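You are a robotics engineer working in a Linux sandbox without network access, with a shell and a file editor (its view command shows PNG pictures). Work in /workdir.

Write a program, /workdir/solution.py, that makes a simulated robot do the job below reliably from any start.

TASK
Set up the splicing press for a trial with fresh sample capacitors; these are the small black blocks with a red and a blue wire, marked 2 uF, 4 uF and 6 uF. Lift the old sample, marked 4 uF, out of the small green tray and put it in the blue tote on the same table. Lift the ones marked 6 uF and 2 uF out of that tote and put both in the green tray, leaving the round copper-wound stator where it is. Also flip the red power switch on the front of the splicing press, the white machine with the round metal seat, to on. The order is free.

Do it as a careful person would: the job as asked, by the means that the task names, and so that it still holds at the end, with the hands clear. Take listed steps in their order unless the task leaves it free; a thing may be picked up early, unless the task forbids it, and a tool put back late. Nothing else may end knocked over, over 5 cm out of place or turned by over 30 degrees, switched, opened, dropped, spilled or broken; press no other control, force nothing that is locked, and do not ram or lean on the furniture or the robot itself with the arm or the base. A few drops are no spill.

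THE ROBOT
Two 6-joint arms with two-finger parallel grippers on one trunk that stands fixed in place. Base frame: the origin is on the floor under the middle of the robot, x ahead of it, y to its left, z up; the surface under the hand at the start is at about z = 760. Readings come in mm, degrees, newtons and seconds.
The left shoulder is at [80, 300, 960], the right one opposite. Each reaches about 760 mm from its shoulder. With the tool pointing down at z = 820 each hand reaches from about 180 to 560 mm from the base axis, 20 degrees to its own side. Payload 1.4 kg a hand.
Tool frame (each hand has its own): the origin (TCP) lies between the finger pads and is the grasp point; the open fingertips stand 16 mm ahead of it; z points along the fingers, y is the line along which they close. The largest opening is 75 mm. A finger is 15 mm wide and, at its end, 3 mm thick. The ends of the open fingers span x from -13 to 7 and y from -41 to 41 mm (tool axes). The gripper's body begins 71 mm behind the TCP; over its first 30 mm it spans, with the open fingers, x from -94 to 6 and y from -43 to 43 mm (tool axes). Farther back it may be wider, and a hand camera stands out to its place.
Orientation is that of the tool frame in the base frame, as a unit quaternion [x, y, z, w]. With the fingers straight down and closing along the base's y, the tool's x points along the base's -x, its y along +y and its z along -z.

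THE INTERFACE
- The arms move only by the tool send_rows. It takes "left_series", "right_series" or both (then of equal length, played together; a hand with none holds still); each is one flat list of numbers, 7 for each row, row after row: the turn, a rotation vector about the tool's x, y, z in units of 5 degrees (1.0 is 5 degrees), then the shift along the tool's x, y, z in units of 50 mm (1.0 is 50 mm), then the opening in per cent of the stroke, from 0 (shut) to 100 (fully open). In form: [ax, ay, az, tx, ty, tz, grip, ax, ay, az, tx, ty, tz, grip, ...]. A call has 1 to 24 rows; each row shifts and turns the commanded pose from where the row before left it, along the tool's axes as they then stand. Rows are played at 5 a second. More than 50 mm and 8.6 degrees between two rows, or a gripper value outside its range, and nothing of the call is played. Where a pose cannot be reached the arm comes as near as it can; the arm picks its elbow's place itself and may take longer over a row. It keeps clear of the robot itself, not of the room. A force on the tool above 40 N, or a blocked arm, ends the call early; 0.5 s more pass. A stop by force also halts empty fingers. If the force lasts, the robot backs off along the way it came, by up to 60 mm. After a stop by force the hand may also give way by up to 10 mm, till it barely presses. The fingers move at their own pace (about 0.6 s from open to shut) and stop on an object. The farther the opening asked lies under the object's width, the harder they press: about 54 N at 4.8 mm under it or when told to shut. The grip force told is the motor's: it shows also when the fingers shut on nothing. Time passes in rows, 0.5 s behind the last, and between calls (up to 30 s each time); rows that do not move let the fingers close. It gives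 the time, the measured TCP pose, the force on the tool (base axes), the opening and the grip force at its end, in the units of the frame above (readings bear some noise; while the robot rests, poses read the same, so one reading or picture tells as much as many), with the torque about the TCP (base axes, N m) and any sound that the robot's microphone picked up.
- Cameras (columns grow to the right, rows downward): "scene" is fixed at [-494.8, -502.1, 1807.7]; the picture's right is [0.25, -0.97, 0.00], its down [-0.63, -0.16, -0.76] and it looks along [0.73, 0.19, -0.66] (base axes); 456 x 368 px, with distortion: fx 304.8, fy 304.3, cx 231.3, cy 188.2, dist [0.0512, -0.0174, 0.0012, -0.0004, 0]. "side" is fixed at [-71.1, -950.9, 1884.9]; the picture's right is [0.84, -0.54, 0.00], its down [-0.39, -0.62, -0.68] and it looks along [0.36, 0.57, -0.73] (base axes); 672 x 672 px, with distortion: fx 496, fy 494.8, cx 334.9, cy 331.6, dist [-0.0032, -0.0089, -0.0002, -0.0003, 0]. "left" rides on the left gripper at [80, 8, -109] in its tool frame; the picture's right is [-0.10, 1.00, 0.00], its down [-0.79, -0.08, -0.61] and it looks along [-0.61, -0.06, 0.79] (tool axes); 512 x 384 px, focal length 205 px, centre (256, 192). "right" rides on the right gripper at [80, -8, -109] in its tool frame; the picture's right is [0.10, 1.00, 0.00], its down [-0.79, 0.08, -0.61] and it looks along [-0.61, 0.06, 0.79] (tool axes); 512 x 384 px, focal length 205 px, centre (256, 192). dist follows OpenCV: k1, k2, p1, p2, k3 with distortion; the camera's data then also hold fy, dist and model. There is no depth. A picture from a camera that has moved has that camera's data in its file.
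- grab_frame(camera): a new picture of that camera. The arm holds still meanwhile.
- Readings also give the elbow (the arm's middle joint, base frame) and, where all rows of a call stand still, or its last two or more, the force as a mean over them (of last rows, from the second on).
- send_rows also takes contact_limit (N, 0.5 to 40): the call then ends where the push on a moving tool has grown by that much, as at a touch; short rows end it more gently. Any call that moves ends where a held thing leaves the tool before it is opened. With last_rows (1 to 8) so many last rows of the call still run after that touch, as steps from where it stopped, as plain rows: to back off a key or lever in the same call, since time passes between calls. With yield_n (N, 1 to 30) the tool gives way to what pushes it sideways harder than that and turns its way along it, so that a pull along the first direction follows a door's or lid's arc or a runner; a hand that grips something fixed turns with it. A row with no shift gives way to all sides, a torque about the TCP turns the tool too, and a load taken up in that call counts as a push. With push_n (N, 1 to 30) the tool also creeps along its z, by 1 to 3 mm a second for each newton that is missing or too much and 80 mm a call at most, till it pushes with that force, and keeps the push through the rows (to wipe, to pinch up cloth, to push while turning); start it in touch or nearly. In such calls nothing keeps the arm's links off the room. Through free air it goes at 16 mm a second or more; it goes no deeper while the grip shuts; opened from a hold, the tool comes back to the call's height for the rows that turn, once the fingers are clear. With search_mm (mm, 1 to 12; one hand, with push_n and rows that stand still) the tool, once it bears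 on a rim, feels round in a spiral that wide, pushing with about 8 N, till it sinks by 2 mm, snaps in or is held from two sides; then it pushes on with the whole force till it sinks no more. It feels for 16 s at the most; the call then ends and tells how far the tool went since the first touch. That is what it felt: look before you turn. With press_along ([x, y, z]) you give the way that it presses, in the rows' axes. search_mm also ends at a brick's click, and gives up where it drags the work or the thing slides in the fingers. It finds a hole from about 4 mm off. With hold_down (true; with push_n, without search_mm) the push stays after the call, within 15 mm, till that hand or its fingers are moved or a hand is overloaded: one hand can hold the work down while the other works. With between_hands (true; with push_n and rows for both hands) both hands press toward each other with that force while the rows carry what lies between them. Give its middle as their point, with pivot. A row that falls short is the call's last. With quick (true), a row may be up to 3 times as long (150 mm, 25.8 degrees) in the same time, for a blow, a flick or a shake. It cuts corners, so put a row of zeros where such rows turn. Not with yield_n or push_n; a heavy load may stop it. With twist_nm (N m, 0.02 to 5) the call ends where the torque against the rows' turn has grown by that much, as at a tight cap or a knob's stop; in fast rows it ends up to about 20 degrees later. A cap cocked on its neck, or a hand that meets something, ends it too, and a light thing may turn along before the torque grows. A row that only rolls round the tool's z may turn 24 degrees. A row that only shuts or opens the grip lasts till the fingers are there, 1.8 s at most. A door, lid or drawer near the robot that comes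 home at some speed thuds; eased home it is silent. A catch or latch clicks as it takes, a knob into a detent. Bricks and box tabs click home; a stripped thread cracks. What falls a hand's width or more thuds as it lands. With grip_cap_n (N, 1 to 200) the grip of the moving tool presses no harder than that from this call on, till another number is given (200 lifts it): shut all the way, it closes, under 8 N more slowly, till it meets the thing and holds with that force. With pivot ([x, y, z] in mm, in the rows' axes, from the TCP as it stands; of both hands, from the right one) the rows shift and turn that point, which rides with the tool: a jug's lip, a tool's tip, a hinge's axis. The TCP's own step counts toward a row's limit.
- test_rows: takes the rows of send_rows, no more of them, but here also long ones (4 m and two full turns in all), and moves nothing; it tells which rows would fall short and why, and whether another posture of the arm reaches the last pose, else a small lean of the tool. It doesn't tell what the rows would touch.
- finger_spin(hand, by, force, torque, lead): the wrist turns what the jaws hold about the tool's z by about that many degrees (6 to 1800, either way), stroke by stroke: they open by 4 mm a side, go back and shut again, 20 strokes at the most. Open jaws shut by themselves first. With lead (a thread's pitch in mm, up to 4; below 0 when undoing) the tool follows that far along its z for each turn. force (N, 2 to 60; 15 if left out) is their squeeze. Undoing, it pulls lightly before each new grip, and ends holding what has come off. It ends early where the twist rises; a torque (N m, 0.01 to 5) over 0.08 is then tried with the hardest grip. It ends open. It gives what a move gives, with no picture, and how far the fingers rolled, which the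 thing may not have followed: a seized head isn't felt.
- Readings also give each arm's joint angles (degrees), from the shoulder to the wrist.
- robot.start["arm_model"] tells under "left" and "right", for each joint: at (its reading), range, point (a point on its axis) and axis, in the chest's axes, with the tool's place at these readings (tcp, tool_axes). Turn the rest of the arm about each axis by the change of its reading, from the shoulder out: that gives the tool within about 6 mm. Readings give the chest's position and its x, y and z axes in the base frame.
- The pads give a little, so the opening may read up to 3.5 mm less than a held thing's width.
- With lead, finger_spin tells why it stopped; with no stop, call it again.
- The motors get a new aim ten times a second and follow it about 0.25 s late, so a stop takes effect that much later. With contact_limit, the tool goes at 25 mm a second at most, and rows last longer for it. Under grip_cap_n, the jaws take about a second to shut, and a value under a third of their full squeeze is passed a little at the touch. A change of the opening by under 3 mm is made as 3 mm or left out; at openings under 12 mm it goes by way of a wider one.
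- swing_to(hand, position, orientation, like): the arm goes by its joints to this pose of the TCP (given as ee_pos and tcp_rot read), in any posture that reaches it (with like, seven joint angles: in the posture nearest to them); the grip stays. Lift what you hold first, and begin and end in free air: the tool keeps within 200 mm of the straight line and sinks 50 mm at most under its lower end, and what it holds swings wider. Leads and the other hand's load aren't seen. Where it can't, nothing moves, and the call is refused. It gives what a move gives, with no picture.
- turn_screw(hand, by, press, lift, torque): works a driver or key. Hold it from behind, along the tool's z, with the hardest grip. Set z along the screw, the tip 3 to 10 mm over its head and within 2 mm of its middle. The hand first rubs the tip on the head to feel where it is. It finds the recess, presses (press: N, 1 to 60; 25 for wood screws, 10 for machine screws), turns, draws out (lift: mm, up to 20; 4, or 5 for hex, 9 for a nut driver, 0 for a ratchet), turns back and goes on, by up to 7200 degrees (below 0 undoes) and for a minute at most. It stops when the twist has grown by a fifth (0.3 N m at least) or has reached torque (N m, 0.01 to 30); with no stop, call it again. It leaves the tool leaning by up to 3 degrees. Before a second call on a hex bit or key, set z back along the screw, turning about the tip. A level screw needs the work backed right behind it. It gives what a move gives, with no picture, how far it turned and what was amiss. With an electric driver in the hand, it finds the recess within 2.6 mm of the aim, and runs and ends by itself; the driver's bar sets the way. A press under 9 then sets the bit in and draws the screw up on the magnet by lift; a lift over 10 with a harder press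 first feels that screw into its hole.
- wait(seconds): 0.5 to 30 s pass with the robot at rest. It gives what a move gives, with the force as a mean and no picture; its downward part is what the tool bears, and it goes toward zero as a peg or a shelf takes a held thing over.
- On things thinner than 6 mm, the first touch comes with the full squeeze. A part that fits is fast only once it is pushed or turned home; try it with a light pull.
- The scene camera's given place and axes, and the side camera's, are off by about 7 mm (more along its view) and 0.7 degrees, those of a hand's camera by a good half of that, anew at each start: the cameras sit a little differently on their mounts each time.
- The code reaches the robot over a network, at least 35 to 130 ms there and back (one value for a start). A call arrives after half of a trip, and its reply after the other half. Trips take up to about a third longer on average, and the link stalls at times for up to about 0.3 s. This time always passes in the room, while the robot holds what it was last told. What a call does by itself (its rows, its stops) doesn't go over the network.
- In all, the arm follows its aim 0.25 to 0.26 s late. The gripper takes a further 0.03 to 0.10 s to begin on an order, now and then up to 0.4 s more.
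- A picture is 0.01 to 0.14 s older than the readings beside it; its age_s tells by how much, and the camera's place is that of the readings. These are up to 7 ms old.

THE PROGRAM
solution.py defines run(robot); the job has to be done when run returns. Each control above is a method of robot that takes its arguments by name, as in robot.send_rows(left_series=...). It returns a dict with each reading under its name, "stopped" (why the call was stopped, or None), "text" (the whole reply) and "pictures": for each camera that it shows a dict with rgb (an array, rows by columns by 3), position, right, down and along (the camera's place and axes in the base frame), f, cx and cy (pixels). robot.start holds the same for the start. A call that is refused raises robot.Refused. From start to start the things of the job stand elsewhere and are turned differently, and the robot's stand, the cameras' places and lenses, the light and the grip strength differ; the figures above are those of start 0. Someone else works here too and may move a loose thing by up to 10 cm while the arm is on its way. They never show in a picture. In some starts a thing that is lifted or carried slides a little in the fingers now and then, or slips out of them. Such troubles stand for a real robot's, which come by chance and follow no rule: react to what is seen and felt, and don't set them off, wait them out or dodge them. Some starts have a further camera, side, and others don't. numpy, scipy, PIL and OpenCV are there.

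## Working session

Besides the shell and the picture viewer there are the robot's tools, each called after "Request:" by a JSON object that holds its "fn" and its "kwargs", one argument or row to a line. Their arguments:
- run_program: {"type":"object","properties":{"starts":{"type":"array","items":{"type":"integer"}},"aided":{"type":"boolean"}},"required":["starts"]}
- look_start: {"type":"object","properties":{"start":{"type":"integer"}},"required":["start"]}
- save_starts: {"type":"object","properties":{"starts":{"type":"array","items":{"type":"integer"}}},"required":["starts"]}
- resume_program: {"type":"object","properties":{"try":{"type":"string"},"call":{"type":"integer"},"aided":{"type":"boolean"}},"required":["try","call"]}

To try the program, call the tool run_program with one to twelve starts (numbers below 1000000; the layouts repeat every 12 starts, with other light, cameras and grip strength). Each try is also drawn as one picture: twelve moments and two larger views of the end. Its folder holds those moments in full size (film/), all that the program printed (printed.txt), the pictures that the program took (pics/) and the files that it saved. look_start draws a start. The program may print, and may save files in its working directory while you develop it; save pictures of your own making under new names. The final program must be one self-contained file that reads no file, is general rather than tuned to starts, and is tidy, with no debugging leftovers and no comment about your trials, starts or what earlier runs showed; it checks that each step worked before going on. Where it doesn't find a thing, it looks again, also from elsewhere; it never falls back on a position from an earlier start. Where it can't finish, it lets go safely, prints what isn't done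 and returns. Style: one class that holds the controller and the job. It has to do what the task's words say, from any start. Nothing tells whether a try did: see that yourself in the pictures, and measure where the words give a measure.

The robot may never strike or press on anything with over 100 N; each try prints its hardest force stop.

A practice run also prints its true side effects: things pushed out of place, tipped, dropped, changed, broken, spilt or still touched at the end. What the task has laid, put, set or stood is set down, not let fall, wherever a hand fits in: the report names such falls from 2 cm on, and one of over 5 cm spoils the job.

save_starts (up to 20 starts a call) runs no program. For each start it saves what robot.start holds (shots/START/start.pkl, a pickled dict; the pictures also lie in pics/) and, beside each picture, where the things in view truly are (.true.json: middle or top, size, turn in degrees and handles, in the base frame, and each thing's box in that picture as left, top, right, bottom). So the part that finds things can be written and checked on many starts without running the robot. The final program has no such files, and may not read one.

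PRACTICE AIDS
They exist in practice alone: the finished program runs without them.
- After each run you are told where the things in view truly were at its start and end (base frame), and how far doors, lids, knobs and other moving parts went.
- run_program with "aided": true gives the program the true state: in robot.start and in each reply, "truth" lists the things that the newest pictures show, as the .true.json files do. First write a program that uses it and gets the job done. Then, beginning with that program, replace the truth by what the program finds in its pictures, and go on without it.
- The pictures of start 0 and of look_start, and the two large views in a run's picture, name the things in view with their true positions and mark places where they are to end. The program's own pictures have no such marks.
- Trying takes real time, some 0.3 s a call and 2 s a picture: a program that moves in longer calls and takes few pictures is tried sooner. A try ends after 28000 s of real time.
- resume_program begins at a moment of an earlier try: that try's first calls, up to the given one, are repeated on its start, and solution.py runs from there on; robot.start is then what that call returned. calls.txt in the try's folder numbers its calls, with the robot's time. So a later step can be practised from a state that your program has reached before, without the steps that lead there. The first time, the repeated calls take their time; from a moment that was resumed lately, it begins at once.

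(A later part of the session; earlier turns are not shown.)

Request:
{"fn": "run_program", "kwargs": {
  "starts": [700,701,702,703,704,705,706,707,708,709,710,712]
}}

```text
start 700: the program ran to its end; ended at 158 s after 116 calls; force stops 0; side effects: none; picture: runs/018_start700/film.png
truly, at the start (base frame, mm): box capacitor middle [519.0, -442.0, 777.0], turned 135.0 degrees; blue tote top [285.0, -660.0, 764.0], turned 130.0 degrees; box capacitor middle [269.0, -604.0, 777.0], turned 124.0 degrees; green pass tray top [527.0, -428.0, 764.0], turned 135.0 degrees; box capacitor middle [374.0, -727.0, 777.0], turned 127.0 degrees; splicing press power switch middle [628.0, -41.0, 1238.0], turned to -0.0 degrees (shut 0.0, open 50.0); unspliced stator middle [169.0, -601.0, 792.0], turned 130.0 degrees; tote middle [285.0, -660.0, 815.0], turned 130.0 degrees; green pass tray middle [527.0, -428.0, 785.0], turned 135.0 degrees
truly, at the end (base frame, mm): box capacitor middle [307.0, -677.0, 777.0], turned -51.0 degrees; blue tote top [285.0, -660.0, 764.0], turned 130.0 degrees; box capacitor middle [543.0, -460.0, 777.0], turned 136.0 degrees; green pass tray top [526.0, -428.0, 764.0], turned 135.0 degrees; box capacitor middle [507.0, -409.0, 777.0], turned 134.0 degrees; splicing press power switch middle [628.0, -41.0, 1252.0], turned to 50.0 degrees (shut 0.0, open 50.0); unspliced stator middle [169.0, -601.0, 792.0], turned 130.0 degrees; tote middle [285.0, -660.0, 815.0], turned 130.0 degrees
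truly, parts that move: splicing press power switch turns from 0 (shut) to 50 (open) degrees: -0 at the start, -0 to 50 on the way, 50 at the end; splice button slides from 0 (shut) to 4 (open) mm: -0 at the start, -0 to -0 on the way, -0 at the end; zero button slides from 0 (shut) to 4 (open) mm: -0 at the start, -0 to -0 on the way, -0 at the end; crimping ram slides from 0 (shut) to 45 (open) mm: -0 at the start, -0 to -0 on the way, -0 at the end; stroke button slides from 0 (shut) to 4 (open) mm: -0 at the start, -0 to -0 on the way, -0 at the end; terminal press power switch turns from 0 (shut) to 50 (open) degrees: -0 at the start, -0 to -0 on the way, -0 at the end
Done: the samples are exchanged and the press is on.

start 701: the program ran to its end; ended at 191 s after 142 calls; force stops 0; side effects: none; picture: runs/018_start701/film.png
truly, at the start (base frame, mm): box capacitor middle [492.0, -434.0, 777.0], turned 135.0 degrees; blue tote top [244.0, -668.0, 764.0], turned -41.0 degrees; box capacitor middle [268.0, -721.0, 777.0], turned -46.0 degrees; green pass tray top [500.0, -420.0, 764.0], turned 135.0 degrees; box capacitor middle [146.0, -616.0, 777.0], turned -44.0 degrees; splicing press power switch middle [628.0, -111.0, 1238.0], turned to -0.0 degrees (shut 0.0, open 50.0); tote middle [244.0, -668.0, 815.0], turned -41.0 degrees; unspliced stator middle [368.0, -708.0, 792.0], turned -41.0 degrees; green pass tray middle [500.0, -420.0, 785.0], turned 135.0 degrees
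truly, at the end (base frame, mm): box capacitor middle [241.0, -634.0, 777.0], turned 141.0 degrees; blue tote top [244.0, -668.0, 764.0], turned -41.0 degrees; box capacitor middle [519.0, -444.0, 777.0], turned -45.0 degrees; green pass tray top [499.0, -420.0, 764.0], turned 135.0 degrees; box capacitor middle [477.0, -402.0, 777.0], turned -77.0 degrees; splicing press power switch middle [628.0, -111.0, 1252.0], turned to 50.0 degrees (shut 0.0, open 50.0); tote middle [244.0, -668.0, 815.0], turned -41.0 degrees; unspliced stator middle [368.0, -708.0, 792.0], turned -41.0 degrees
truly, parts that move: splicing press power switch turns from 0 (shut) to 50 (open) degrees: -0 at the start, -0 to 50 on the way, 50 at the end; splice button slides from 0 (shut) to 4 (open) mm: -0 at the start, -0 to -0 on the way, -0 at the end; zero button slides from 0 (shut) to 4 (open) mm: -0 at the start, -0 to -0 on the way, -0 at the end; crimping ram slides from 0 (shut) to 45 (open) mm: -0 at the start, -0 to -0 on the way, -0 at the end; stroke button slides from 0 (shut) to 4 (open) mm: -0 at the start, -0 to -0 on the way, -0 at the end; terminal press power switch turns from 0 (shut) to 50 (open) degrees: -0 at the start, -0 to -0 on the way, -0 at the end
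A capacitor is not as it was; choosing anew.
Looking again: the capacitor does not get down into the tray.
Done: the samples are exchanged and the press is on.

start 702: the program ran to its end; ended at 173 s after 136 calls; force stops 0; side effects: none; picture: runs/018_start702/film.png
truly, at the start (base frame, mm): box capacitor middle [466.0, -319.0, 777.0], turned 135.0 degrees; blue tote top [375.0, -649.0, 764.0], turned 39.0 degrees; box capacitor middle [431.0, -634.0, 777.0], turned 33.0 degrees; green pass tray top [474.0, -304.0, 764.0], turned 135.0 degrees; box capacitor middle [306.0, -736.0, 777.0], turned 36.0 degrees; splicing press power switch middle [663.0, -5.0, 1238.0], turned to -0.0 degrees (shut 0.0, open 50.0); green pass tray middle [474.0, -304.0, 785.0], turned 135.0 degrees; unspliced stator middle [436.0, -534.0, 792.0], turned 39.0 degrees; crimping ram middle [674.0, -151.0, 1001.0], slid to -0.0 (shut 0.0, open 45.0); tote middle [375.0, -649.0, 815.0], turned 39.0 degrees; zero button middle [573.0, -107.0, 1245.0], slid to -0.0 (shut 0.0, open 4.0)
truly, at the end (base frame, mm): box capacitor middle [353.0, -662.0, 777.0], turned 38.0 degrees; blue tote top [375.0, -649.0, 764.0], turned 39.0 degrees; box capacitor middle [447.0, -287.0, 777.0], turned 120.0 degrees; green pass tray top [473.0, -305.0, 764.0], turned 135.0 degrees; box capacitor middle [510.0, -341.0, 777.0], turned 136.0 degrees; splicing press power switch middle [663.0, -5.0, 1252.0], turned to 50.0 degrees (shut 0.0, open 50.0); tote middle [375.0, -649.0, 815.0], turned 39.0 degrees; unspliced stator middle [436.0, -534.0, 792.0], turned 39.0 degrees
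truly, parts that move: splicing press power switch turns from 0 (shut) to 50 (open) degrees: -0 at the start, -0 to 50 on the way, 50 at the end; crimping ram slides from 0 (shut) to 45 (open) mm: -0 at the start, -0 to -0 on the way, -0 at the end; zero button slides from 0 (shut) to 4 (open) mm: -0 at the start, -0 to -0 on the way, -0 at the end; splice button slides from 0 (shut) to 4 (open) mm: -0 at the start, -0 to -0 on the way, -0 at the end; stroke button slides from 0 (shut) to 4 (open) mm: -0 at the start, -0 to -0 on the way, -0 at the end; terminal press power switch turns from 0 (shut) to 50 (open) degrees: -0 at the start, -0 to -0 on the way, -0 at the end
A capacitor is not as it was; choosing anew.
Done: the samples are exchanged and the press is on.

start 703: the simulator could not run this start; take another

start 704: the program ran to its end; ended at 174 s after 131 calls; force stops 0; side effects: none; picture: runs/018_start704/film.png
truly, at the start (base frame, mm): box capacitor middle [538.0, -391.0, 777.0], turned 135.0 degrees; blue tote top [326.0, -586.0, 764.0], turned -141.0 degrees; box capacitor middle [270.0, -600.0, 777.0], turned -147.0 degrees; green pass tray top [546.0, -376.0, 764.0], turned 135.0 degrees; box capacitor middle [396.0, -500.0, 777.0], turned -144.0 degrees; splicing press power switch middle [628.0, 30.0, 1238.0], turned to -0.0 degrees (shut 0.0, open 50.0); unspliced stator middle [264.0, -700.0, 792.0], turned -141.0 degrees; tote middle [326.0, -586.0, 815.0], turned -141.0 degrees; green pass tray middle [546.0, -376.0, 785.0], turned 135.0 degrees
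truly, at the end (base frame, mm): box capacitor middle [381.0, -609.0, 777.0], turned -142.0 degrees; blue tote top [326.0, -586.0, 764.0], turned -141.0 degrees; box capacitor middle [568.0, -404.0, 777.0], turned 150.0 degrees; green pass tray top [544.0, -378.0, 764.0], turned 134.0 degrees; box capacitor middle [513.0, -367.0, 777.0], turned -42.0 degrees; splicing press power switch middle [628.0, 30.0, 1252.0], turned to 50.0 degrees (shut 0.0, open 50.0); tote middle [326.0, -586.0, 815.0], turned -141.0 degrees; unspliced stator middle [264.0, -700.0, 792.0], turned -141.0 degrees
truly, parts that move: splicing press power switch turns from 0 (shut) to 50 (open) degrees: -0 at the start, -0 to 50 on the way, 50 at the end; zero button slides from 0 (shut) to 4 (open) mm: -0 at the start, -0 to -0 on the way, -0 at the end; splice button slides from 0 (shut) to 4 (open) mm: -0 at the start, -0 to -0 on the way, -0 at the end; crimping ram slides from 0 (shut) to 45 (open) mm: -0 at the start, -0 to -0 on the way, -0 at the end; stroke button slides from 0 (shut) to 4 (open) mm: -0 at the start, -0 to -0 on the way, -0 at the end; terminal press power switch turns from 0 (shut) to 50 (open) degrees: -0 at the start, -0 to -0 on the way, -0 at the end
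A capacitor is not as it was; choosing anew.
Done: the samples are exchanged and the press is on.

start 705: the program ran to its end; ended at 201 s after 152 calls; force stops 0; side effects: none; picture: runs/018_start705/film.png
truly, at the start (base frame, mm): box capacitor middle [570.0, -356.0, 777.0], turned 135.0 degrees; blue tote top [348.0, -629.0, 764.0], turned 48.0 degrees; box capacitor middle [401.0, -607.0, 777.0], turned 42.0 degrees; green pass tray top [577.0, -342.0, 764.0], turned 135.0 degrees; box capacitor middle [293.0, -726.0, 777.0], turned 45.0 degrees; splicing press power switch middle [698.0, -41.0, 1238.0], turned to -0.0 degrees (shut 0.0, open 50.0); tote middle [348.0, -629.0, 815.0], turned 48.0 degrees; unspliced stator middle [391.0, -507.0, 792.0], turned 48.0 degrees
truly, at the end (base frame, mm): box capacitor middle [280.0, -629.0, 777.0], turned 106.0 degrees; blue tote top [348.0, -629.0, 764.0], turned 48.0 degrees; box capacitor middle [556.0, -324.0, 777.0], turned 147.0 degrees; green pass tray top [577.0, -342.0, 764.0], turned 135.0 degrees; box capacitor middle [603.0, -381.0, 777.0], turned 135.0 degrees; splicing press power switch middle [698.0, -41.0, 1252.0], turned to 50.0 degrees (shut 0.0, open 50.0); tote middle [348.0, -629.0, 815.0], turned 48.0 degrees; unspliced stator middle [391.0, -507.0, 792.0], turned 48.0 degrees
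truly, parts that move: splicing press power switch turns from 0 (shut) to 50 (open) degrees: -0 at the start, -0 to 50 on the way, 50 at the end; zero button slides from 0 (shut) to 4 (open) mm: -0 at the start, -0 to -0 on the way, -0 at the end; splice button slides from 0 (shut) to 4 (open) mm: -0 at the start, -0 to -0 on the way, -0 at the end; crimping ram slides from 0 (shut) to 45 (open) mm: -0 at the start, -0 to -0 on the way, -0 at the end; stroke button slides from 0 (shut) to 4 (open) mm: -0 at the start, -0 to -0 on the way, -0 at the end; terminal press power switch turns from 0 (shut) to 50 (open) degrees: -0 at the start, -0 to -0 on the way, -0 at the end
A capacitor is not as it was; choosing anew.
Looking again: the tote is not where it was.
Done: the samples are exchanged and the press is on.

start 706: the program ran to its end; ended at 192 s after 138 calls; force stops 0; side effects: none; picture: runs/018_start706/film.png
truly, at the start (base frame, mm): box capacitor middle [436.0, -359.0, 777.0], turned 135.0 degrees; blue tote top [284.0, -670.0, 764.0], turned 143.0 degrees; box capacitor middle [256.0, -619.0, 777.0], turned 137.0 degrees; green pass tray top [443.0, -345.0, 764.0], turned 135.0 degrees; box capacitor middle [385.0, -716.0, 777.0], turned 140.0 degrees; splicing press power switch middle [628.0, -41.0, 1238.0], turned to -0.0 degrees (shut 0.0, open 50.0); green pass tray middle [443.0, -345.0, 785.0], turned 135.0 degrees; crimping ram middle [639.0, -187.0, 1001.0], slid to -0.0 (shut 0.0, open 45.0); tote middle [284.0, -670.0, 815.0], turned 143.0 degrees; unspliced stator middle [158.0, -637.0, 792.0], turned 143.0 degrees
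truly, at the end (base frame, mm): box capacitor middle [293.0, -707.0, 777.0], turned -38.0 degrees; blue tote top [284.0, -670.0, 764.0], turned 143.0 degrees; box capacitor middle [416.0, -331.0, 777.0], turned 135.0 degrees; green pass tray top [442.0, -345.0, 764.0], turned 135.0 degrees; box capacitor middle [470.0, -387.0, 777.0], turned 142.0 degrees; splicing press power switch middle [628.0, -41.0, 1252.0], turned to 50.0 degrees (shut 0.0, open 50.0); unspliced stator middle [158.0, -637.0, 792.0], turned 143.0 degrees; tote middle [284.0, -670.0, 815.0], turned 143.0 degrees; green pass tray middle [442.0, -345.0, 785.0], turned 135.0 degrees
truly, parts that move: splicing press power switch turns from 0 (shut) to 50 (open) degrees: -0 at the start, -0 to 50 on the way, 50 at the end; crimping ram slides from 0 (shut) to 45 (open) mm: -0 at the start, -0 to -0 on the way, -0 at the end; splice button slides from 0 (shut) to 4 (open) mm: -0 at the start, -0 to -0 on the way, -0 at the end; zero button slides from 0 (shut) to 4 (open) mm: -0 at the start, -0 to -0 on the way, -0 at the end; stroke button slides from 0 (shut) to 4 (open) mm: -0 at the start, -0 to -0 on the way, -0 at the end; terminal press power switch turns from 0 (shut) to 50 (open) degrees: -0 at the start, -0 to -0 on the way, -0 at the end
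A capacitor is not as it was; choosing anew.
Done: the samples are exchanged and the press is on.

start 707: the program ran to its end; ended at 150 s after 115 calls; force stops 0; side effects: none; picture: runs/018_start707/film.png
truly, at the start (base frame, mm): box capacitor middle [570.0, -422.0, 777.0], turned 135.0 degrees; blue tote top [408.0, -648.0, 764.0], turned 135.0 degrees; box capacitor middle [388.0, -594.0, 777.0], turned 129.0 degrees; green pass tray top [577.0, -408.0, 764.0], turned 135.0 degrees; box capacitor middle [502.0, -708.0, 777.0], turned 132.0 degrees; splicing press power switch middle [663.0, -5.0, 1238.0], turned to -0.0 degrees (shut 0.0, open 50.0); unspliced stator middle [288.0, -599.0, 792.0], turned 135.0 degrees; tote middle [408.0, -648.0, 815.0], turned 135.0 degrees
truly, at the end (base frame, mm): box capacitor middle [409.0, -686.0, 777.0], turned -45.0 degrees; blue tote top [408.0, -648.0, 764.0], turned 135.0 degrees; box capacitor middle [591.0, -438.0, 777.0], turned 135.0 degrees; green pass tray top [577.0, -408.0, 764.0], turned 135.0 degrees; box capacitor middle [557.0, -371.0, 777.0], turned 137.0 degrees; splicing press power switch middle [663.0, -5.0, 1252.0], turned to 50.0 degrees (shut 0.0, open 50.0); unspliced stator middle [288.0, -599.0, 792.0], turned 135.0 degrees; tote middle [408.0, -648.0, 815.0], turned 135.0 degrees
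truly, parts that move: splicing press power switch turns from 0 (shut) to 50 (open) degrees: -0 at the start, -0 to 50 on the way, 50 at the end; zero button slides from 0 (shut) to 4 (open) mm: -0 at the start, -0 to -0 on the way, -0 at the end; splice button slides from 0 (shut) to 4 (open) mm: -0 at the start, -0 to -0 on the way, -0 at the end; crimping ram slides from 0 (shut) to 45 (open) mm: -0 at the start, -0 to -0 on the way, -0 at the end; stroke button slides from 0 (shut) to 4 (open) mm: -0 at the start, -0 to -0 on the way, -0 at the end; terminal press power switch turns from 0 (shut) to 50 (open) degrees: -0 at the start, -0 to -0 on the way, -0 at the end
Done: the samples are exchanged and the press is on.

start 708: the program ran to its end; ended at 159 s after 114 calls; force stops 0; side effects: none; picture: runs/018_start708/film.png
truly, at the start (base frame, mm): box capacitor middle [447.0, -369.0, 777.0], turned 135.0 degrees; blue tote top [275.0, -622.0, 764.0], turned 35.0 degrees; box capacitor middle [332.0, -611.0, 777.0], turned 29.0 degrees; green pass tray top [454.0, -355.0, 764.0], turned 135.0 degrees; box capacitor middle [199.0, -703.0, 777.0], turned 32.0 degrees; splicing press power switch middle [663.0, -76.0, 1238.0], turned to -0.0 degrees (shut 0.0, open 50.0); green pass tray middle [454.0, -355.0, 785.0], turned 135.0 degrees; unspliced stator middle [345.0, -512.0, 792.0], turned 35.0 degrees; crimping ram middle [674.0, -222.0, 1001.0], slid to -0.0 (shut 0.0, open 45.0); tote middle [275.0, -622.0, 815.0], turned 35.0 degrees; zero button middle [573.0, -177.0, 1245.0], slid to -0.0 (shut 0.0, open 4.0)
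truly, at the end (base frame, mm): box capacitor middle [288.0, -686.0, 777.0], turned -146.0 degrees; blue tote top [275.0, -622.0, 764.0], turned 35.0 degrees; box capacitor middle [482.0, -368.0, 777.0], turned -15.0 degrees; green pass tray top [453.0, -356.0, 764.0], turned 135.0 degrees; box capacitor middle [428.0, -316.0, 777.0], turned -14.0 degrees; splicing press power switch middle [663.0, -76.0, 1252.0], turned to 50.0 degrees (shut 0.0, open 50.0); tote middle [275.0, -622.0, 815.0], turned 35.0 degrees; unspliced stator middle [345.0, -512.0, 792.0], turned 35.0 degrees; green pass tray middle [453.0, -356.0, 785.0], turned 135.0 degrees
truly, parts that move: splicing press power switch turns from 0 (shut) to 50 (open) degrees: -0 at the start, -0 to 50 on the way, 50 at the end; crimping ram slides from 0 (shut) to 45 (open) mm: -0 at the start, -0 to -0 on the way, -0 at the end; zero button slides from 0 (shut) to 4 (open) mm: -0 at the start, -0 to -0 on the way, -0 at the end; splice button slides from 0 (shut) to 4 (open) mm: -0 at the start, -0 to -0 on the way, -0 at the end; stroke button slides from 0 (shut) to 4 (open) mm: -0 at the start, -0 to -0 on the way, -0 at the end; terminal press power switch turns from 0 (shut) to 50 (open) degrees: -0 at the start, -0 to -0 on the way, -0 at the end
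Done: the samples are exchanged and the press is on.

start 709: the program ran to its end; ended at 183 s after 138 calls; force stops 0; side effects: none; picture: runs/018_start709/film.png
truly, at the start (base frame, mm): box capacitor middle [564.0, -487.0, 777.0], turned 135.0 degrees; blue tote top [338.0, -602.0, 764.0], turned -40.0 degrees; box capacitor middle [363.0, -655.0, 777.0], turned -46.0 degrees; green pass tray top [571.0, -473.0, 764.0], turned 135.0 degrees; box capacitor middle [239.0, -551.0, 777.0], turned -43.0 degrees; splicing press power switch middle [663.0, -76.0, 1238.0], turned to -0.0 degrees (shut 0.0, open 50.0); tote middle [338.0, -602.0, 815.0], turned -40.0 degrees; unspliced stator middle [462.0, -641.0, 792.0], turned -40.0 degrees
truly, at the end (base frame, mm): box capacitor middle [363.0, -520.0, 777.0], turned 139.0 degrees; blue tote top [338.0, -602.0, 764.0], turned -40.0 degrees; box capacitor middle [596.0, -488.0, 777.0], turned -32.0 degrees; green pass tray top [571.0, -473.0, 764.0], turned 135.0 degrees; box capacitor middle [546.0, -431.0, 777.0], turned -28.0 degrees; splicing press power switch middle [663.0, -76.0, 1252.0], turned to 50.0 degrees (shut 0.0, open 50.0); tote middle [338.0, -602.0, 815.0], turned -40.0 degrees; unspliced stator middle [462.0, -641.0, 792.0], turned -40.0 degrees
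truly, parts that move: splicing press power switch turns from 0 (shut) to 50 (open) degrees: -0 at the start, -0 to 50 on the way, 50 at the end; splice button slides from 0 (shut) to 4 (open) mm: -0 at the start, -0 to -0 on the way, -0 at the end; zero button slides from 0 (shut) to 4 (open) mm: -0 at the start, -0 to -0 on the way, -0 at the end; crimping ram slides from 0 (shut) to 45 (open) mm: -0 at the start, -0 to -0 on the way, -0 at the end; stroke button slides from 0 (shut) to 4 (open) mm: -0 at the start, -0 to -0 on the way, -0 at the end; terminal press power switch turns from 0 (shut) to 50 (open) degrees: -0 at the start, -0 to -0 on the way, -0 at the end
Done: the samples are exchanged and the press is on.

start 710: the program ran to its end; ended at 199 s after 142 calls; force stops 0; side effects: none; picture: runs/018_start710/film.png
truly, at the start (base frame, mm): box capacitor middle [524.0, -447.0, 777.0], turned 135.0 degrees; blue tote top [332.0, -629.0, 764.0], turned 148.0 degrees; box capacitor middle [300.0, -581.0, 777.0], turned 143.0 degrees; green pass tray top [532.0, -433.0, 764.0], turned 135.0 degrees; box capacitor middle [437.0, -666.0, 777.0], turned 145.0 degrees; splicing press power switch middle [663.0, -76.0, 1238.0], turned to -0.0 degrees (shut 0.0, open 50.0); unspliced stator middle [204.0, -609.0, 792.0], turned 148.0 degrees; tote middle [332.0, -629.0, 815.0], turned 148.0 degrees; green pass tray middle [532.0, -433.0, 785.0], turned 135.0 degrees
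truly, at the end (base frame, mm): box capacitor middle [327.0, -691.0, 777.0], turned 147.0 degrees; blue tote top [332.0, -629.0, 764.0], turned 148.0 degrees; box capacitor middle [555.0, -445.0, 777.0], turned -30.0 degrees; green pass tray top [531.0, -433.0, 764.0], turned 135.0 degrees; box capacitor middle [492.0, -410.0, 777.0], turned 135.0 degrees; splicing press power switch middle [663.0, -76.0, 1252.0], turned to 50.0 degrees (shut 0.0, open 50.0); unspliced stator middle [204.0, -609.0, 792.0], turned 148.0 degrees; tote middle [332.0, -629.0, 815.0], turned 148.0 degrees
truly, parts that move: splicing press power switch turns from 0 (shut) to 50 (open) degrees: -0 at the start, -0 to 50 on the way, 50 at the end; splice button slides from 0 (shut) to 4 (open) mm: -0 at the start, -0 to -0 on the way, -0 at the end; zero button slides from 0 (shut) to 4 (open) mm: -0 at the start, -0 to -0 on the way, -0 at the end; crimping ram slides from 0 (shut) to 45 (open) mm: -0 at the start, -0 to -0 on the way, -0 at the end; stroke button slides from 0 (shut) to 4 (open) mm: -0 at the start, -0 to -0 on the way, -0 at the end; terminal press power switch turns from 0 (shut) to 50 (open) degrees: -0 at the start, -0 to -0 on the way, -0 at the end
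A capacitor is not as it was; choosing anew.
Done: the samples are exchanged and the press is on.

start 712: the program ran to its end; ended at 154 s after 114 calls; force stops 0; side effects: none; picture: runs/018_start712/film.png
truly, at the start (base frame, mm): box capacitor middle [519.0, -442.0, 777.0], turned 135.0 degrees; blue tote top [285.0, -660.0, 764.0], turned 130.0 degrees; box capacitor middle [269.0, -604.0, 777.0], turned 124.0 degrees; green pass tray top [527.0, -428.0, 764.0], turned 135.0 degrees; box capacitor middle [374.0, -727.0, 777.0], turned 127.0 degrees; splicing press power switch middle [628.0, -41.0, 1238.0], turned to -0.0 degrees (shut 0.0, open 50.0); unspliced stator middle [169.0, -601.0, 792.0], turned 130.0 degrees; tote middle [285.0, -660.0, 815.0], turned 130.0 degrees; green pass tray middle [527.0, -428.0, 785.0], turned 135.0 degrees
truly, at the end (base frame, mm): box capacitor middle [306.0, -680.0, 777.0], turned -49.0 degrees; blue tote top [285.0, -660.0, 764.0], turned 130.0 degrees; box capacitor middle [542.0, -457.0, 777.0], turned 136.0 degrees; green pass tray top [527.0, -428.0, 764.0], turned 135.0 degrees; box capacitor middle [493.0, -399.0, 777.0], turned 136.0 degrees; splicing press power switch middle [628.0, -41.0, 1252.0], turned to 50.0 degrees (shut 0.0, open 50.0); unspliced stator middle [169.0, -601.0, 792.0], turned 130.0 degrees; tote middle [285.0, -660.0, 815.0], turned 130.0 degrees
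truly, parts that move: splicing press power switch turns from 0 (shut) to 50 (open) degrees: -0 at the start, -0 to 50 on the way, 50 at the end; splice button slides from 0 (shut) to 4 (open) mm: -0 at the start, -0 to -0 on the way, -0 at the end; zero button slides from 0 (shut) to 4 (open) mm: -0 at the start, -0 to -0 on the way, -0 at the end; crimping ram slides from 0 (shut) to 45 (open) mm: -0 at the start, -0 to -0 on the way, -0 at the end; stroke button slides from 0 (shut) to 4 (open) mm: -0 at the start, -0 to -0 on the way, -0 at the end; terminal press power switch turns from 0 (shut) to 50 (open) degrees: -0 at the start, -0 to -0 on the way, -0 at the end
Done: the samples are exchanged and the press is on.
```

```bash
cd /workdir && cat > /tmp/chk.py <<'E'
import numpy as np
R={700:((307,-677,-51),(285,-660,130),(543,-460,136),(526,-428,135),(507,-409,134)),
701:((241,-634,141),(244,-668,-41),(519,-444,-45),(499,-420,135),(477,-402,-77)),
702:((353,-662,38),(375,-649,39),(447,-287,120),(473,-305,135),(510,-341,136)),
704:((381,-609,-142),(326,-586,-141),(568,-404,150),(544,-378,134),(513,-367,-42)),
705:((280,-629,106),(348,-629,48),(556,-324,147),(577,-342,135),(603,-381,135)),
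706:((293,-707,-38),(284,-670,143),(416,-331,135),(442,-345,135),(470,-387,142)),
707:((409,-686,-45),(408,-648,135),(591,-438,135),(577,-408,135),(557,-371,137)),
708:((288,-686,-146),(275,-622,35),(482,-368,-15),(453,-356,135),(428,-316,-14)),
709:((363,-520,139),(338,-602,-40),(596,-488,-32),(571,-473,135),(546,-431,-28)),
710:((327,-691,147),(332,-629,148),(555,-445,-30),(531,-433,135),(492,-410,135)),
712:((306,-680,-49),(285,-660,130),(542,-457,136),(527,-428,135),(493,-399,136))}
def loc(p,c):
    a=np.radians(c[2]);d=np.subtract(p[:2],c[:2])
    return np.array([d@[np.cos(a),np.sin(a)],d@[-np.sin(a),np.cos(a)]])
for s,(a,tote,b,tray,c) in R.items():
    L=[loc(a,tote),loc(b,tray),loc(c,tray)]
    H=[(200,140),(100,70),(100,70)]
    print(s,[l.round().tolist() for l in L],all((abs(l)+25<h).all() for l,h in zip(L,H)))
E
python3 /tmp/chk.py; grep -ciE "thud|left the|leaves" runs/018_start*/calls.txt; ls runs/018_start701 | head; sed -n 85,142p runs/018_start701/calls.txt | cut -c1-170
```

```text
700 [[-27.0, -6.0], [-35.0, 11.0], [27.0, 0.0]] True
701 [[-25.0, 24.0], [-31.0, 3.0], [28.0, 3.0]] True
702 [[-25.0, 4.0], [31.0, 6.0], [-52.0, -1.0]] True
704 [[-28.0, 52.0], [-35.0, 1.0], [29.0, 15.0]] True
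705 [[-46.0, 51.0], [28.0, 2.0], [-46.0, 9.0]] True
706 [[-29.0, 24.0], [28.0, 8.0], [-49.0, 10.0]] True
707 [[-28.0, 26.0], [-31.0, 11.0], [40.0, -12.0]] True
708 [[-26.0, -60.0], [-29.0, -12.0], [46.0, -11.0]] True
709 [[-34.0, 79.0], [-28.0, -7.0], [47.0, -12.0]] True
710 [[-29.0, 55.0], [-25.0, -8.0], [44.0, 11.0]] True
712 [[-29.0, -3.0], [-31.0, 10.0], [45.0, 4.0]] True
runs/018_start700/calls.txt:0
runs/018_start701/calls.txt:0
runs/018_start702/calls.txt:0
runs/018_start704/calls.txt:0
runs/018_start705/calls.txt:0
runs/018_start706/calls.txt:0
runs/018_start707/calls.txt:0
runs/018_start708/calls.txt:0
runs/018_start709/calls.txt:0
runs/018_start710/calls.txt:0
runs/018_start712/calls.txt:0
calls.txt
film
film.png
pics
printed.txt
solution.py
85 118.5 s send_rows
86 119.4 s send_rows
87 120.2 s send_rows
88 123.4 s send_rows
89 123.5 s grab_frame
90 127.7 s send_rows
91 127.8 s grab_frame
92 130.2 s send_rows
93 132.6 s send_rows
94 132.7 s grab_frame
95 133.8 s send_rows
96 135.4 s send_rows
97 136.4 s send_rows
98 137.2 s send_rows
99 139.1 s send_rows
100 142.3 s send_rows
101 146.4 s send_rows
102 146.5 s grab_frame
103 147.4 s send_rows
104 149.8 s send_rows
105 149.9 s grab_frame
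106 151.0 s send_rows
107 152.0 s send_rows
108 153.0 s send_rows
109 153.9 s send_rows
110 155.1 s send_rows
111 156.1 s send_rows
112 157.1 s send_rows
113 158.1 s send_rows
114 160.7 s send_rows
115 163.1 s send_rows
116 163.2 s grab_frame
117 164.8 s send_rows
118 164.9 s grab_frame
119 166.5 s send_rows
120 166.6 s grab_frame
121 166.7 s grab_frame
122 171.3 s send_rows
123 171.4 s grab_frame
124 172.5 s send_rows
125 174.9 s send_rows
126 174.9 s grab_frame
127 176.6 s send_rows
128 178.0 s send_rows
129 179.0 s send_rows
130 179.8 s send_rows
131 180.6 s send_rows
132 181.3 s send_rows
133 182.3 s send_rows
134 185.3 s send_rows
135 185.3 s grab_frame
136 187.8 s send_rows
137 187.8 s grab_frame
138 189.4 s send_rows
139 189.5 s grab_frame
140 191.2 s send_rows
141 191.2 s grab_frame
142 191.3 s grab_frame
```

View /workdir/runs/018_start701/film.png

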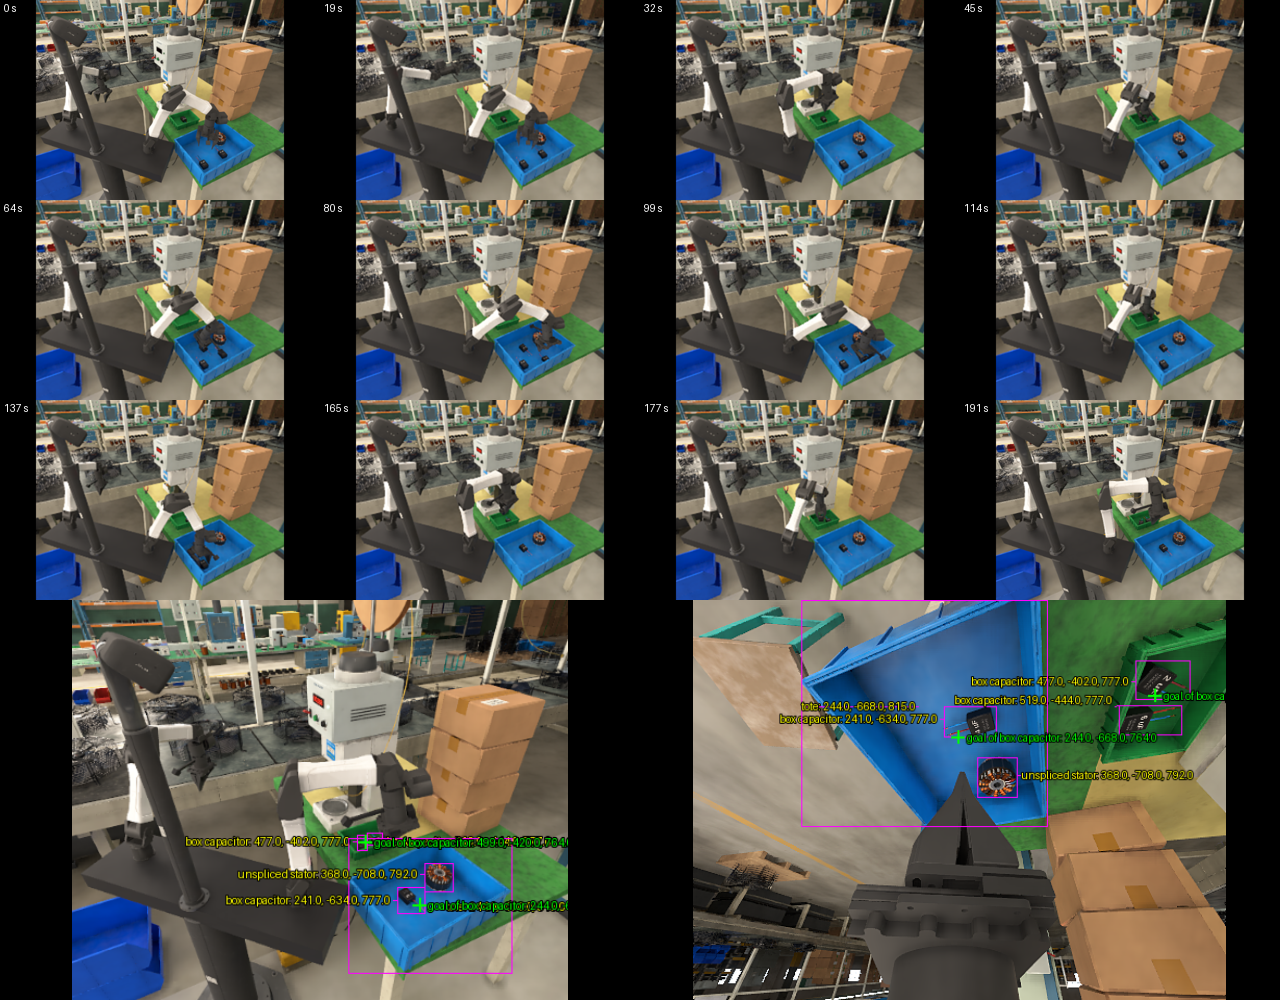

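View /workdir/runs/018_start705/film.png

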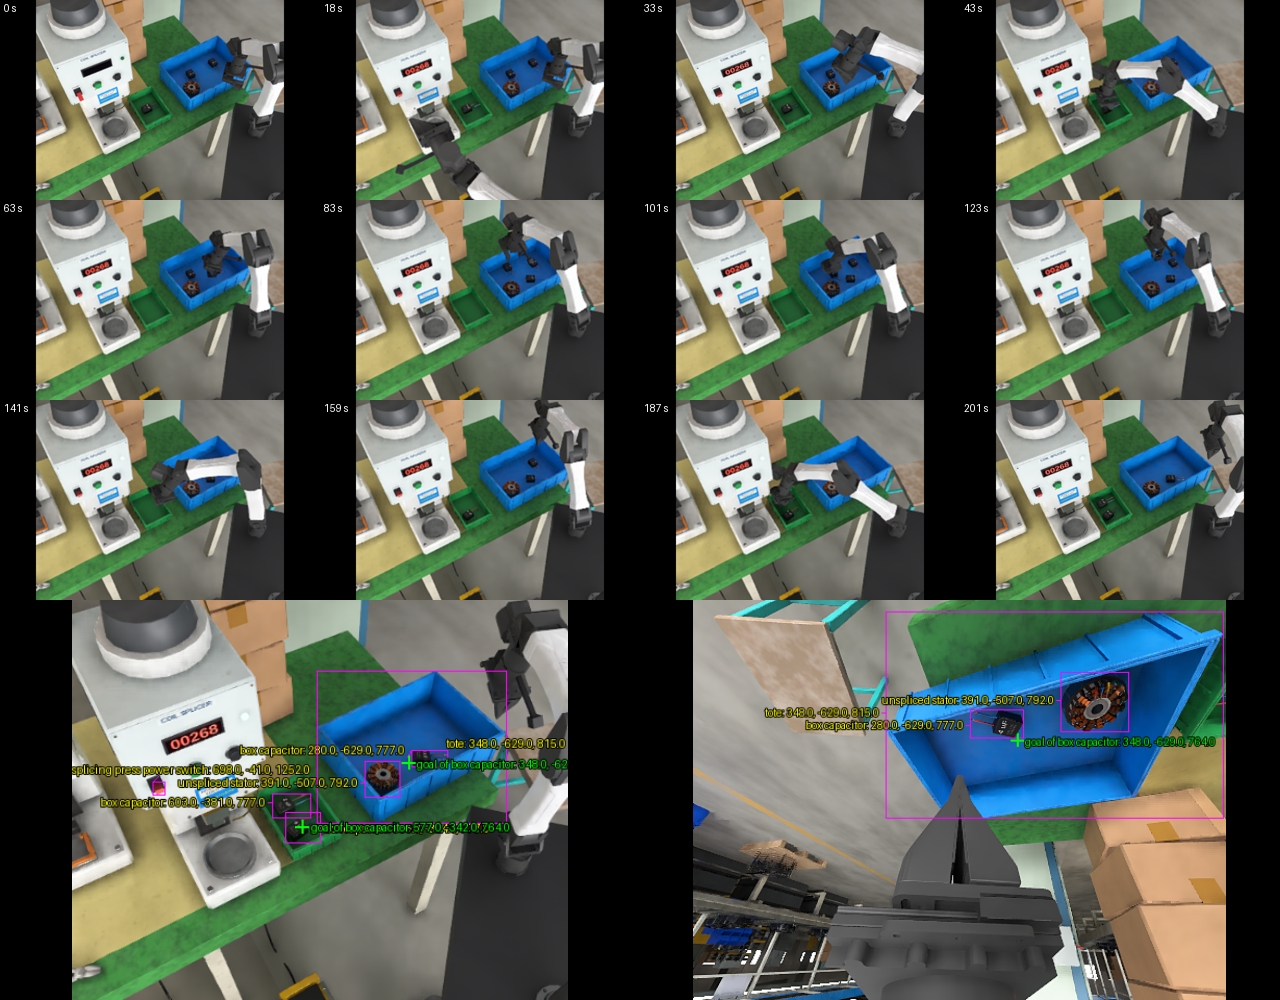

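```bash
cd /workdir && grep -nE "Setback\(|print\(|raise " solution.py | cut -c1-170; cmp solution.py runs/018_start700/solution.py && echo same; for s in 701 702 704 705 706 710; do echo $s; cat runs/018_start$s/printed.txt; done; ls runs/018_start705/pics | grep png | tr '\n' ' '; grep -n "not as it was" -B22 solution.py | cut -c1-140; grep -n "is not where it was" -B14 solution.py | cut -c1-140
```

```text
630:            raise self.Trouble(f"the {name} is not in sight")
1129:            raise self.Trouble(f"the switch is out of the {hand} hand's reach")
1146:                raise self.Trouble(reply["stopped"])
1149:                raise self.Trouble(f"the {hand} arm fell short")
1205:            raise self.Trouble(f"the {hand} hand is held up")
1289:            raise self.Trouble(f"the {missed[0]} is not where it was")
1364:                raise self.Trouble("there is no room for the hand")
1379:                    raise self.Trouble("something is in the hand's way")
1385:        raise self.Trouble("the way down keeps changing")
1405:            raise self.Trouble("the fingers do not get down onto the capacitor")
1424:            raise self.Trouble("the fingers do not get down beside the capacitor")
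1429:            raise self.Trouble("the fingers did not close on the block")
1440:                raise self.Moved()
1448:        raise self.Trouble("a capacitor does not slide out")
1460:                raise self.Trouble("the capacitor has left the fingers")
1469:            raise self.Trouble(f"the capacitor does not get down into the {crate}")
1492:                            raise self.Trouble("a capacitor is nowhere in sight")
1502:                print("A capacitor is not as it was; choosing anew.")
1504:                print(f"Looking again: {trouble}.")
1512:        """Set down what the carrying hand still holds, in the tote if possible, and raise the hand."""
1525:        raise self.Trouble("the press's panel is not in sight")
1532:            raise self.Trouble("the press's panel does not show as expected")
1574:            print(f"A step did not work: {trouble}.")
1582:            print("Not done: the press's power switch is not on.")
1586:                print(f"Not done: the {part['name']} capacitor is not in the {part['goal']}.")
1588:                print(f"Not done: the {number} uF capacitor was not found.")
1590:                print("Not confirmed: the last look at the capacitors did not work.")
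1592:            print("Done: the samples are exchanged and the press is on.")
same
701
A capacitor is not as it was; choosing anew.
Looking again: the capacitor does not get down into the tray.
Done: the samples are exchanged and the press is on.
702
A capacitor is not as it was; choosing anew.
Done: the samples are exchanged and the press is on.
704
A capacitor is not as it was; choosing anew.
Done: the samples are exchanged and the press is on.
705
A capacitor is not as it was; choosing anew.
Looking again: the tote is not where it was.
Done: the samples are exchanged and the press is on.
706
A capacitor is not as it was; choosing anew.
Done: the samples are exchanged and the press is on.
710
A capacitor is not as it was; choosing anew.
Done: the samples are exchanged and the press is on.
000_left.png 000_right.png 000_scene.png 000_side.png 002_left.png 005_left.png 007_left.png 018_left.png 024_right.png 027_right.png 029_right.png 030_scene.png 033_right.png 037_right.png 049_right.png 053_right.png 064_right.png 067_right.png 071_right.png 075_right.png 080_right.png 094_right.png 097_right.png 101_right.png 112_right.png 115_right.png 117_right.png 119_right.png 120_scene.png 122_right.png 126_right.png 138_right.png 141_right.png 145_right.png 155_right.png 159_right.png 171_right.png 173_right.png 176_right.png 178_right.png 179_scene.png 1480-        stale, setbacks = True, 0
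1481-        for _ in range(self.ROUNDS):
1482-            try:
1483-                if self.held and not self.holds():
1484-                    self.held = None
1485-                surveyed, stale, self.trying = stale, False, None
1486-                if surveyed:
1487-                    self.survey()
1488-                if not self.held:
1489-                    wrong, missing = self.misplaced()
1490-                    if not wrong:
1491-                        if surveyed and missing:
1492-                            raise self.Trouble("a capacitor is nowhere in sight")
1493-                        if surveyed:
1494-                            return True
1495-                        stale = True
1496-                        continue
1497-                    self.pick(wrong[setbacks // 4 % len(wrong)])
1498-                    setbacks = 0
1499-                self.put(self.held["goal"] if setbacks < 3 else "tote")
1500-                setbacks = 0
1501-            except self.Moved:
1502:                print("A capacitor is not as it was; choosing anew.")
1275-        points = self.apply(part["pose"], self.box((0, 0, 0), 0.7 * self.BLOCK, (3, 3, 3)))
1276-        black, pixels = self.seen(view, "black", points), self.project(view, points)[0]
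1277-        if np.isnan(black).any() or self.hidden(view, points, self.CRATES).mean() > 0.2:
1278-            return False
1279-        for other in sighted:
1280-            block = self.cover(view, self.apply(other["pose"], self.box((0, 0, 0), self.BLOCK)), 1)
1281-            black[self.sample(block.astype(np.float32), pixels) > 0] = np.nan
1282-        return np.isfinite(black).mean() > 0.3 and self.mean(black) < 0.2
1283-
1284-    def look(self):
1285-        """Take a picture with the carrying hand and bring everything that it shows up to date."""
1286-        view = self.snap(self.CARRIER)
1287-        missed = self.register(view, self.CRATES)
1288-        if missed:
1289:            raise self.Trouble(f"the {missed[0]} is not where it was")
```

```bash
cd /workdir && python3 - <<'E'
import cv2,numpy as np
ns=[49,53,64,67,71,75,80,94,97,101,112,115,122,126,138,141]
ims=[]
for n in ns:
    im=cv2.resize(cv2.imread(f'runs/018_start705/pics/{n:03d}_right.png'),(400,300))
    cv2.putText(im,str(n),(5,25),0,0.8,(0,255,255),2);ims.append(im)
cv2.imwrite('v/last705.png',np.vstack([np.hstack(ims[i:i+4]) for i in range(0,16,4)]))
E
sed -n 1345,1478p solution.py
```

```text
        deal = max(itertools.permutations(range(len(candidates)), len(self.GOALS)),
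                   key=lambda picks: sum(row[k] for row, k in zip(merits, picks)))
        wrong, missing = [], []
        for (number, goal), part in zip(self.GOALS.items(), (candidates[k] for k in deal)):
            if part is None:
                missing.append(number)
            elif part is not self.held:
                part.update(name=f"{number} uF", goal=goal)
                wrong += [part] * (self.crate_at(part["pose"][:3, 3]) != goal)
        return wrong, missing

    # ---------------------------------------------------------------- the job

    def home_in(self, planner):
        """Come down to just above a planned pose, looking and planning anew at each stop; returns the last plan."""
        hand = self.CARRIER
        for stop in range(9):
            plan = planner(stop)
            if not np.isfinite(plan["cost"]):
                raise self.Trouble("there is no room for the hand")
            way, here = plan["way"], self.pose(hand)
            (near, turned), (above, _) = self.gap(here, way[2]), self.gap(here, way[-1])
            if stop and near < 22 and turned < 17:
                self.trying = way[0]
                self.set_opening(hand, plan["opening"])
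                self.follow(hand, way[2:3], 12)
                self.settle(hand, way[2], 4.0)
                return plan
            if stop and above < 90 and turned < 25:
                self.trying = way[0]
                self.opening[hand] = plan["opening"]
                self.follow(hand, way[-1:], 20)
                self.follow(hand, way[:1:-1], 12)
                if self.settle(hand, way[2], 6.0) > 12:
                    raise self.Trouble("something is in the hand's way")
            else:
                self.rise()
                self.opening[hand] = 0.0
                self.travel(hand, way[-1])
            self.look()
        raise self.Trouble("the way down keeps changing")

    def holds(self):
        return 12.0 < self.state[self.CARRIER + "_width"] < self.BLOCK.max() + 12 and self.opening[self.CARRIER] == 0

    def open_fingers(self):
        hand = self.CARRIER
        if self.held:
            pose = self.pose(hand) @ self.held["load"]
            pose[2, 3] = self.held["pose"][2, 3]
            self.parts.append(dict(self.held, pose=pose, quality=0.1))
            self.held = None
        self.relax(hand)
        self.set_opening(hand, self.state[hand + "_width"] + self.RELEASE)

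    def slide(self, part, way, shift):
        """Set the shut fingers lightly on a capacitor's block and draw it along."""
        hand, over = self.CARRIER, self.shifted(way[0], (0, 0, 8))
        self.follow(hand, [way[1], over], 10)
        if self.settle(hand, over) > 8:
            raise self.Trouble("the fingers do not get down onto the capacitor")
        self.shove((0, 0, -19))
        self.shove(shift)
        for _ in range(2):
            left = (shift + (way[0] - self.pose(hand))[:3, 3]) * (1, 1, 0)
            if np.linalg.norm(left) > 5:
                self.shove(left * min(1, 12 / np.linalg.norm(left)))
        part.update(pose=self.shifted(part["pose"], (self.pose(hand) - way[0])[:3, 3] * (1, 1, 0)), quality=0.1,
                    slides=part.get("slides", 0) + 1)
        self.failed.append(way[0])
        self.relax(hand)
        self.rise()
        self.look()

    def grasp(self, part, way, load):
        """Grip a capacitor by the sides of its block and lift it."""
        hand = self.CARRIER
        self.follow(hand, way[1::-1], 10)
        if self.settle(hand, way[0]) > 11:
            raise self.Trouble("the fingers do not get down beside the capacitor")
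        self.shove((0, 0, -1 - 14 * abs(way[0][2, 1])))  # leaning fingers get deeper as they close
        self.set_opening(hand, 0.0)
        if not -6 < self.state[hand + "_width"] - self.load_width(load) < 9:
            self.open_fingers()
            raise self.Trouble("the fingers did not close on the block")
        self.parts = [other for other in self.parts if other is not part]
        self.held, self.trying = dict(part, load=load, touch=0.0), None
        self.follow(hand, way[1:], 12)

    def pick(self, part):
        """Take a capacitor up; one that lies too close to something is slid out first."""
        goal, later = part["goal"], {}

        def planner(resolve):
            if not any(part is other for other in self.misplaced()[0]) or part["goal"] != goal:
                raise self.Moved()
            return self.plan_pick(part, later, resolve)

        for _ in range(4):
            plan = self.home_in(planner)
            if "load" in plan:
                return self.grasp(part, plan["way"], plan["load"])
            self.slide(part, plan["way"], plan["shift"])
        raise self.Trouble("a capacitor does not slide out")

    def put(self, crate):
        """Set the held capacitor down in a crate.

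        One that has slid down in the fingers touches early. A touch still higher up counts as the floor only if
        it comes at the same height as at the last spot.
        """
        hand, part = self.CARRIER, self.held

        def planner(resolve):
            if not self.holds():
                raise self.Trouble("the capacitor has left the fingers")
            return self.plan_place(part, part["load"], crate, resolve)

        way = self.home_in(planner)["way"]
        low = self.shifted(way[0], (0, 0, 10))
        self.follow(hand, [way[1], low], 10)
        self.settle(hand, low, 3.5, effort=0.7)
        before, part["touch"] = part["touch"], self.lower(way[0][2, 3] - 1)
        if part["touch"] > self.DEPTH + 12 * (abs(part["touch"] - before) < 4):
            raise self.Trouble(f"the capacitor does not get down into the {crate}")
        self.open_fingers()
        self.trying = None
        self.follow(hand, way[1:], 12)
        self.look()

    def exchange_samples(self):
        """Carry capacitors until a fresh survey shows each in its crate; returns whether it does.

        One that can't be laid in the tray as it is held goes back in the tote, to be gripped another way.
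```

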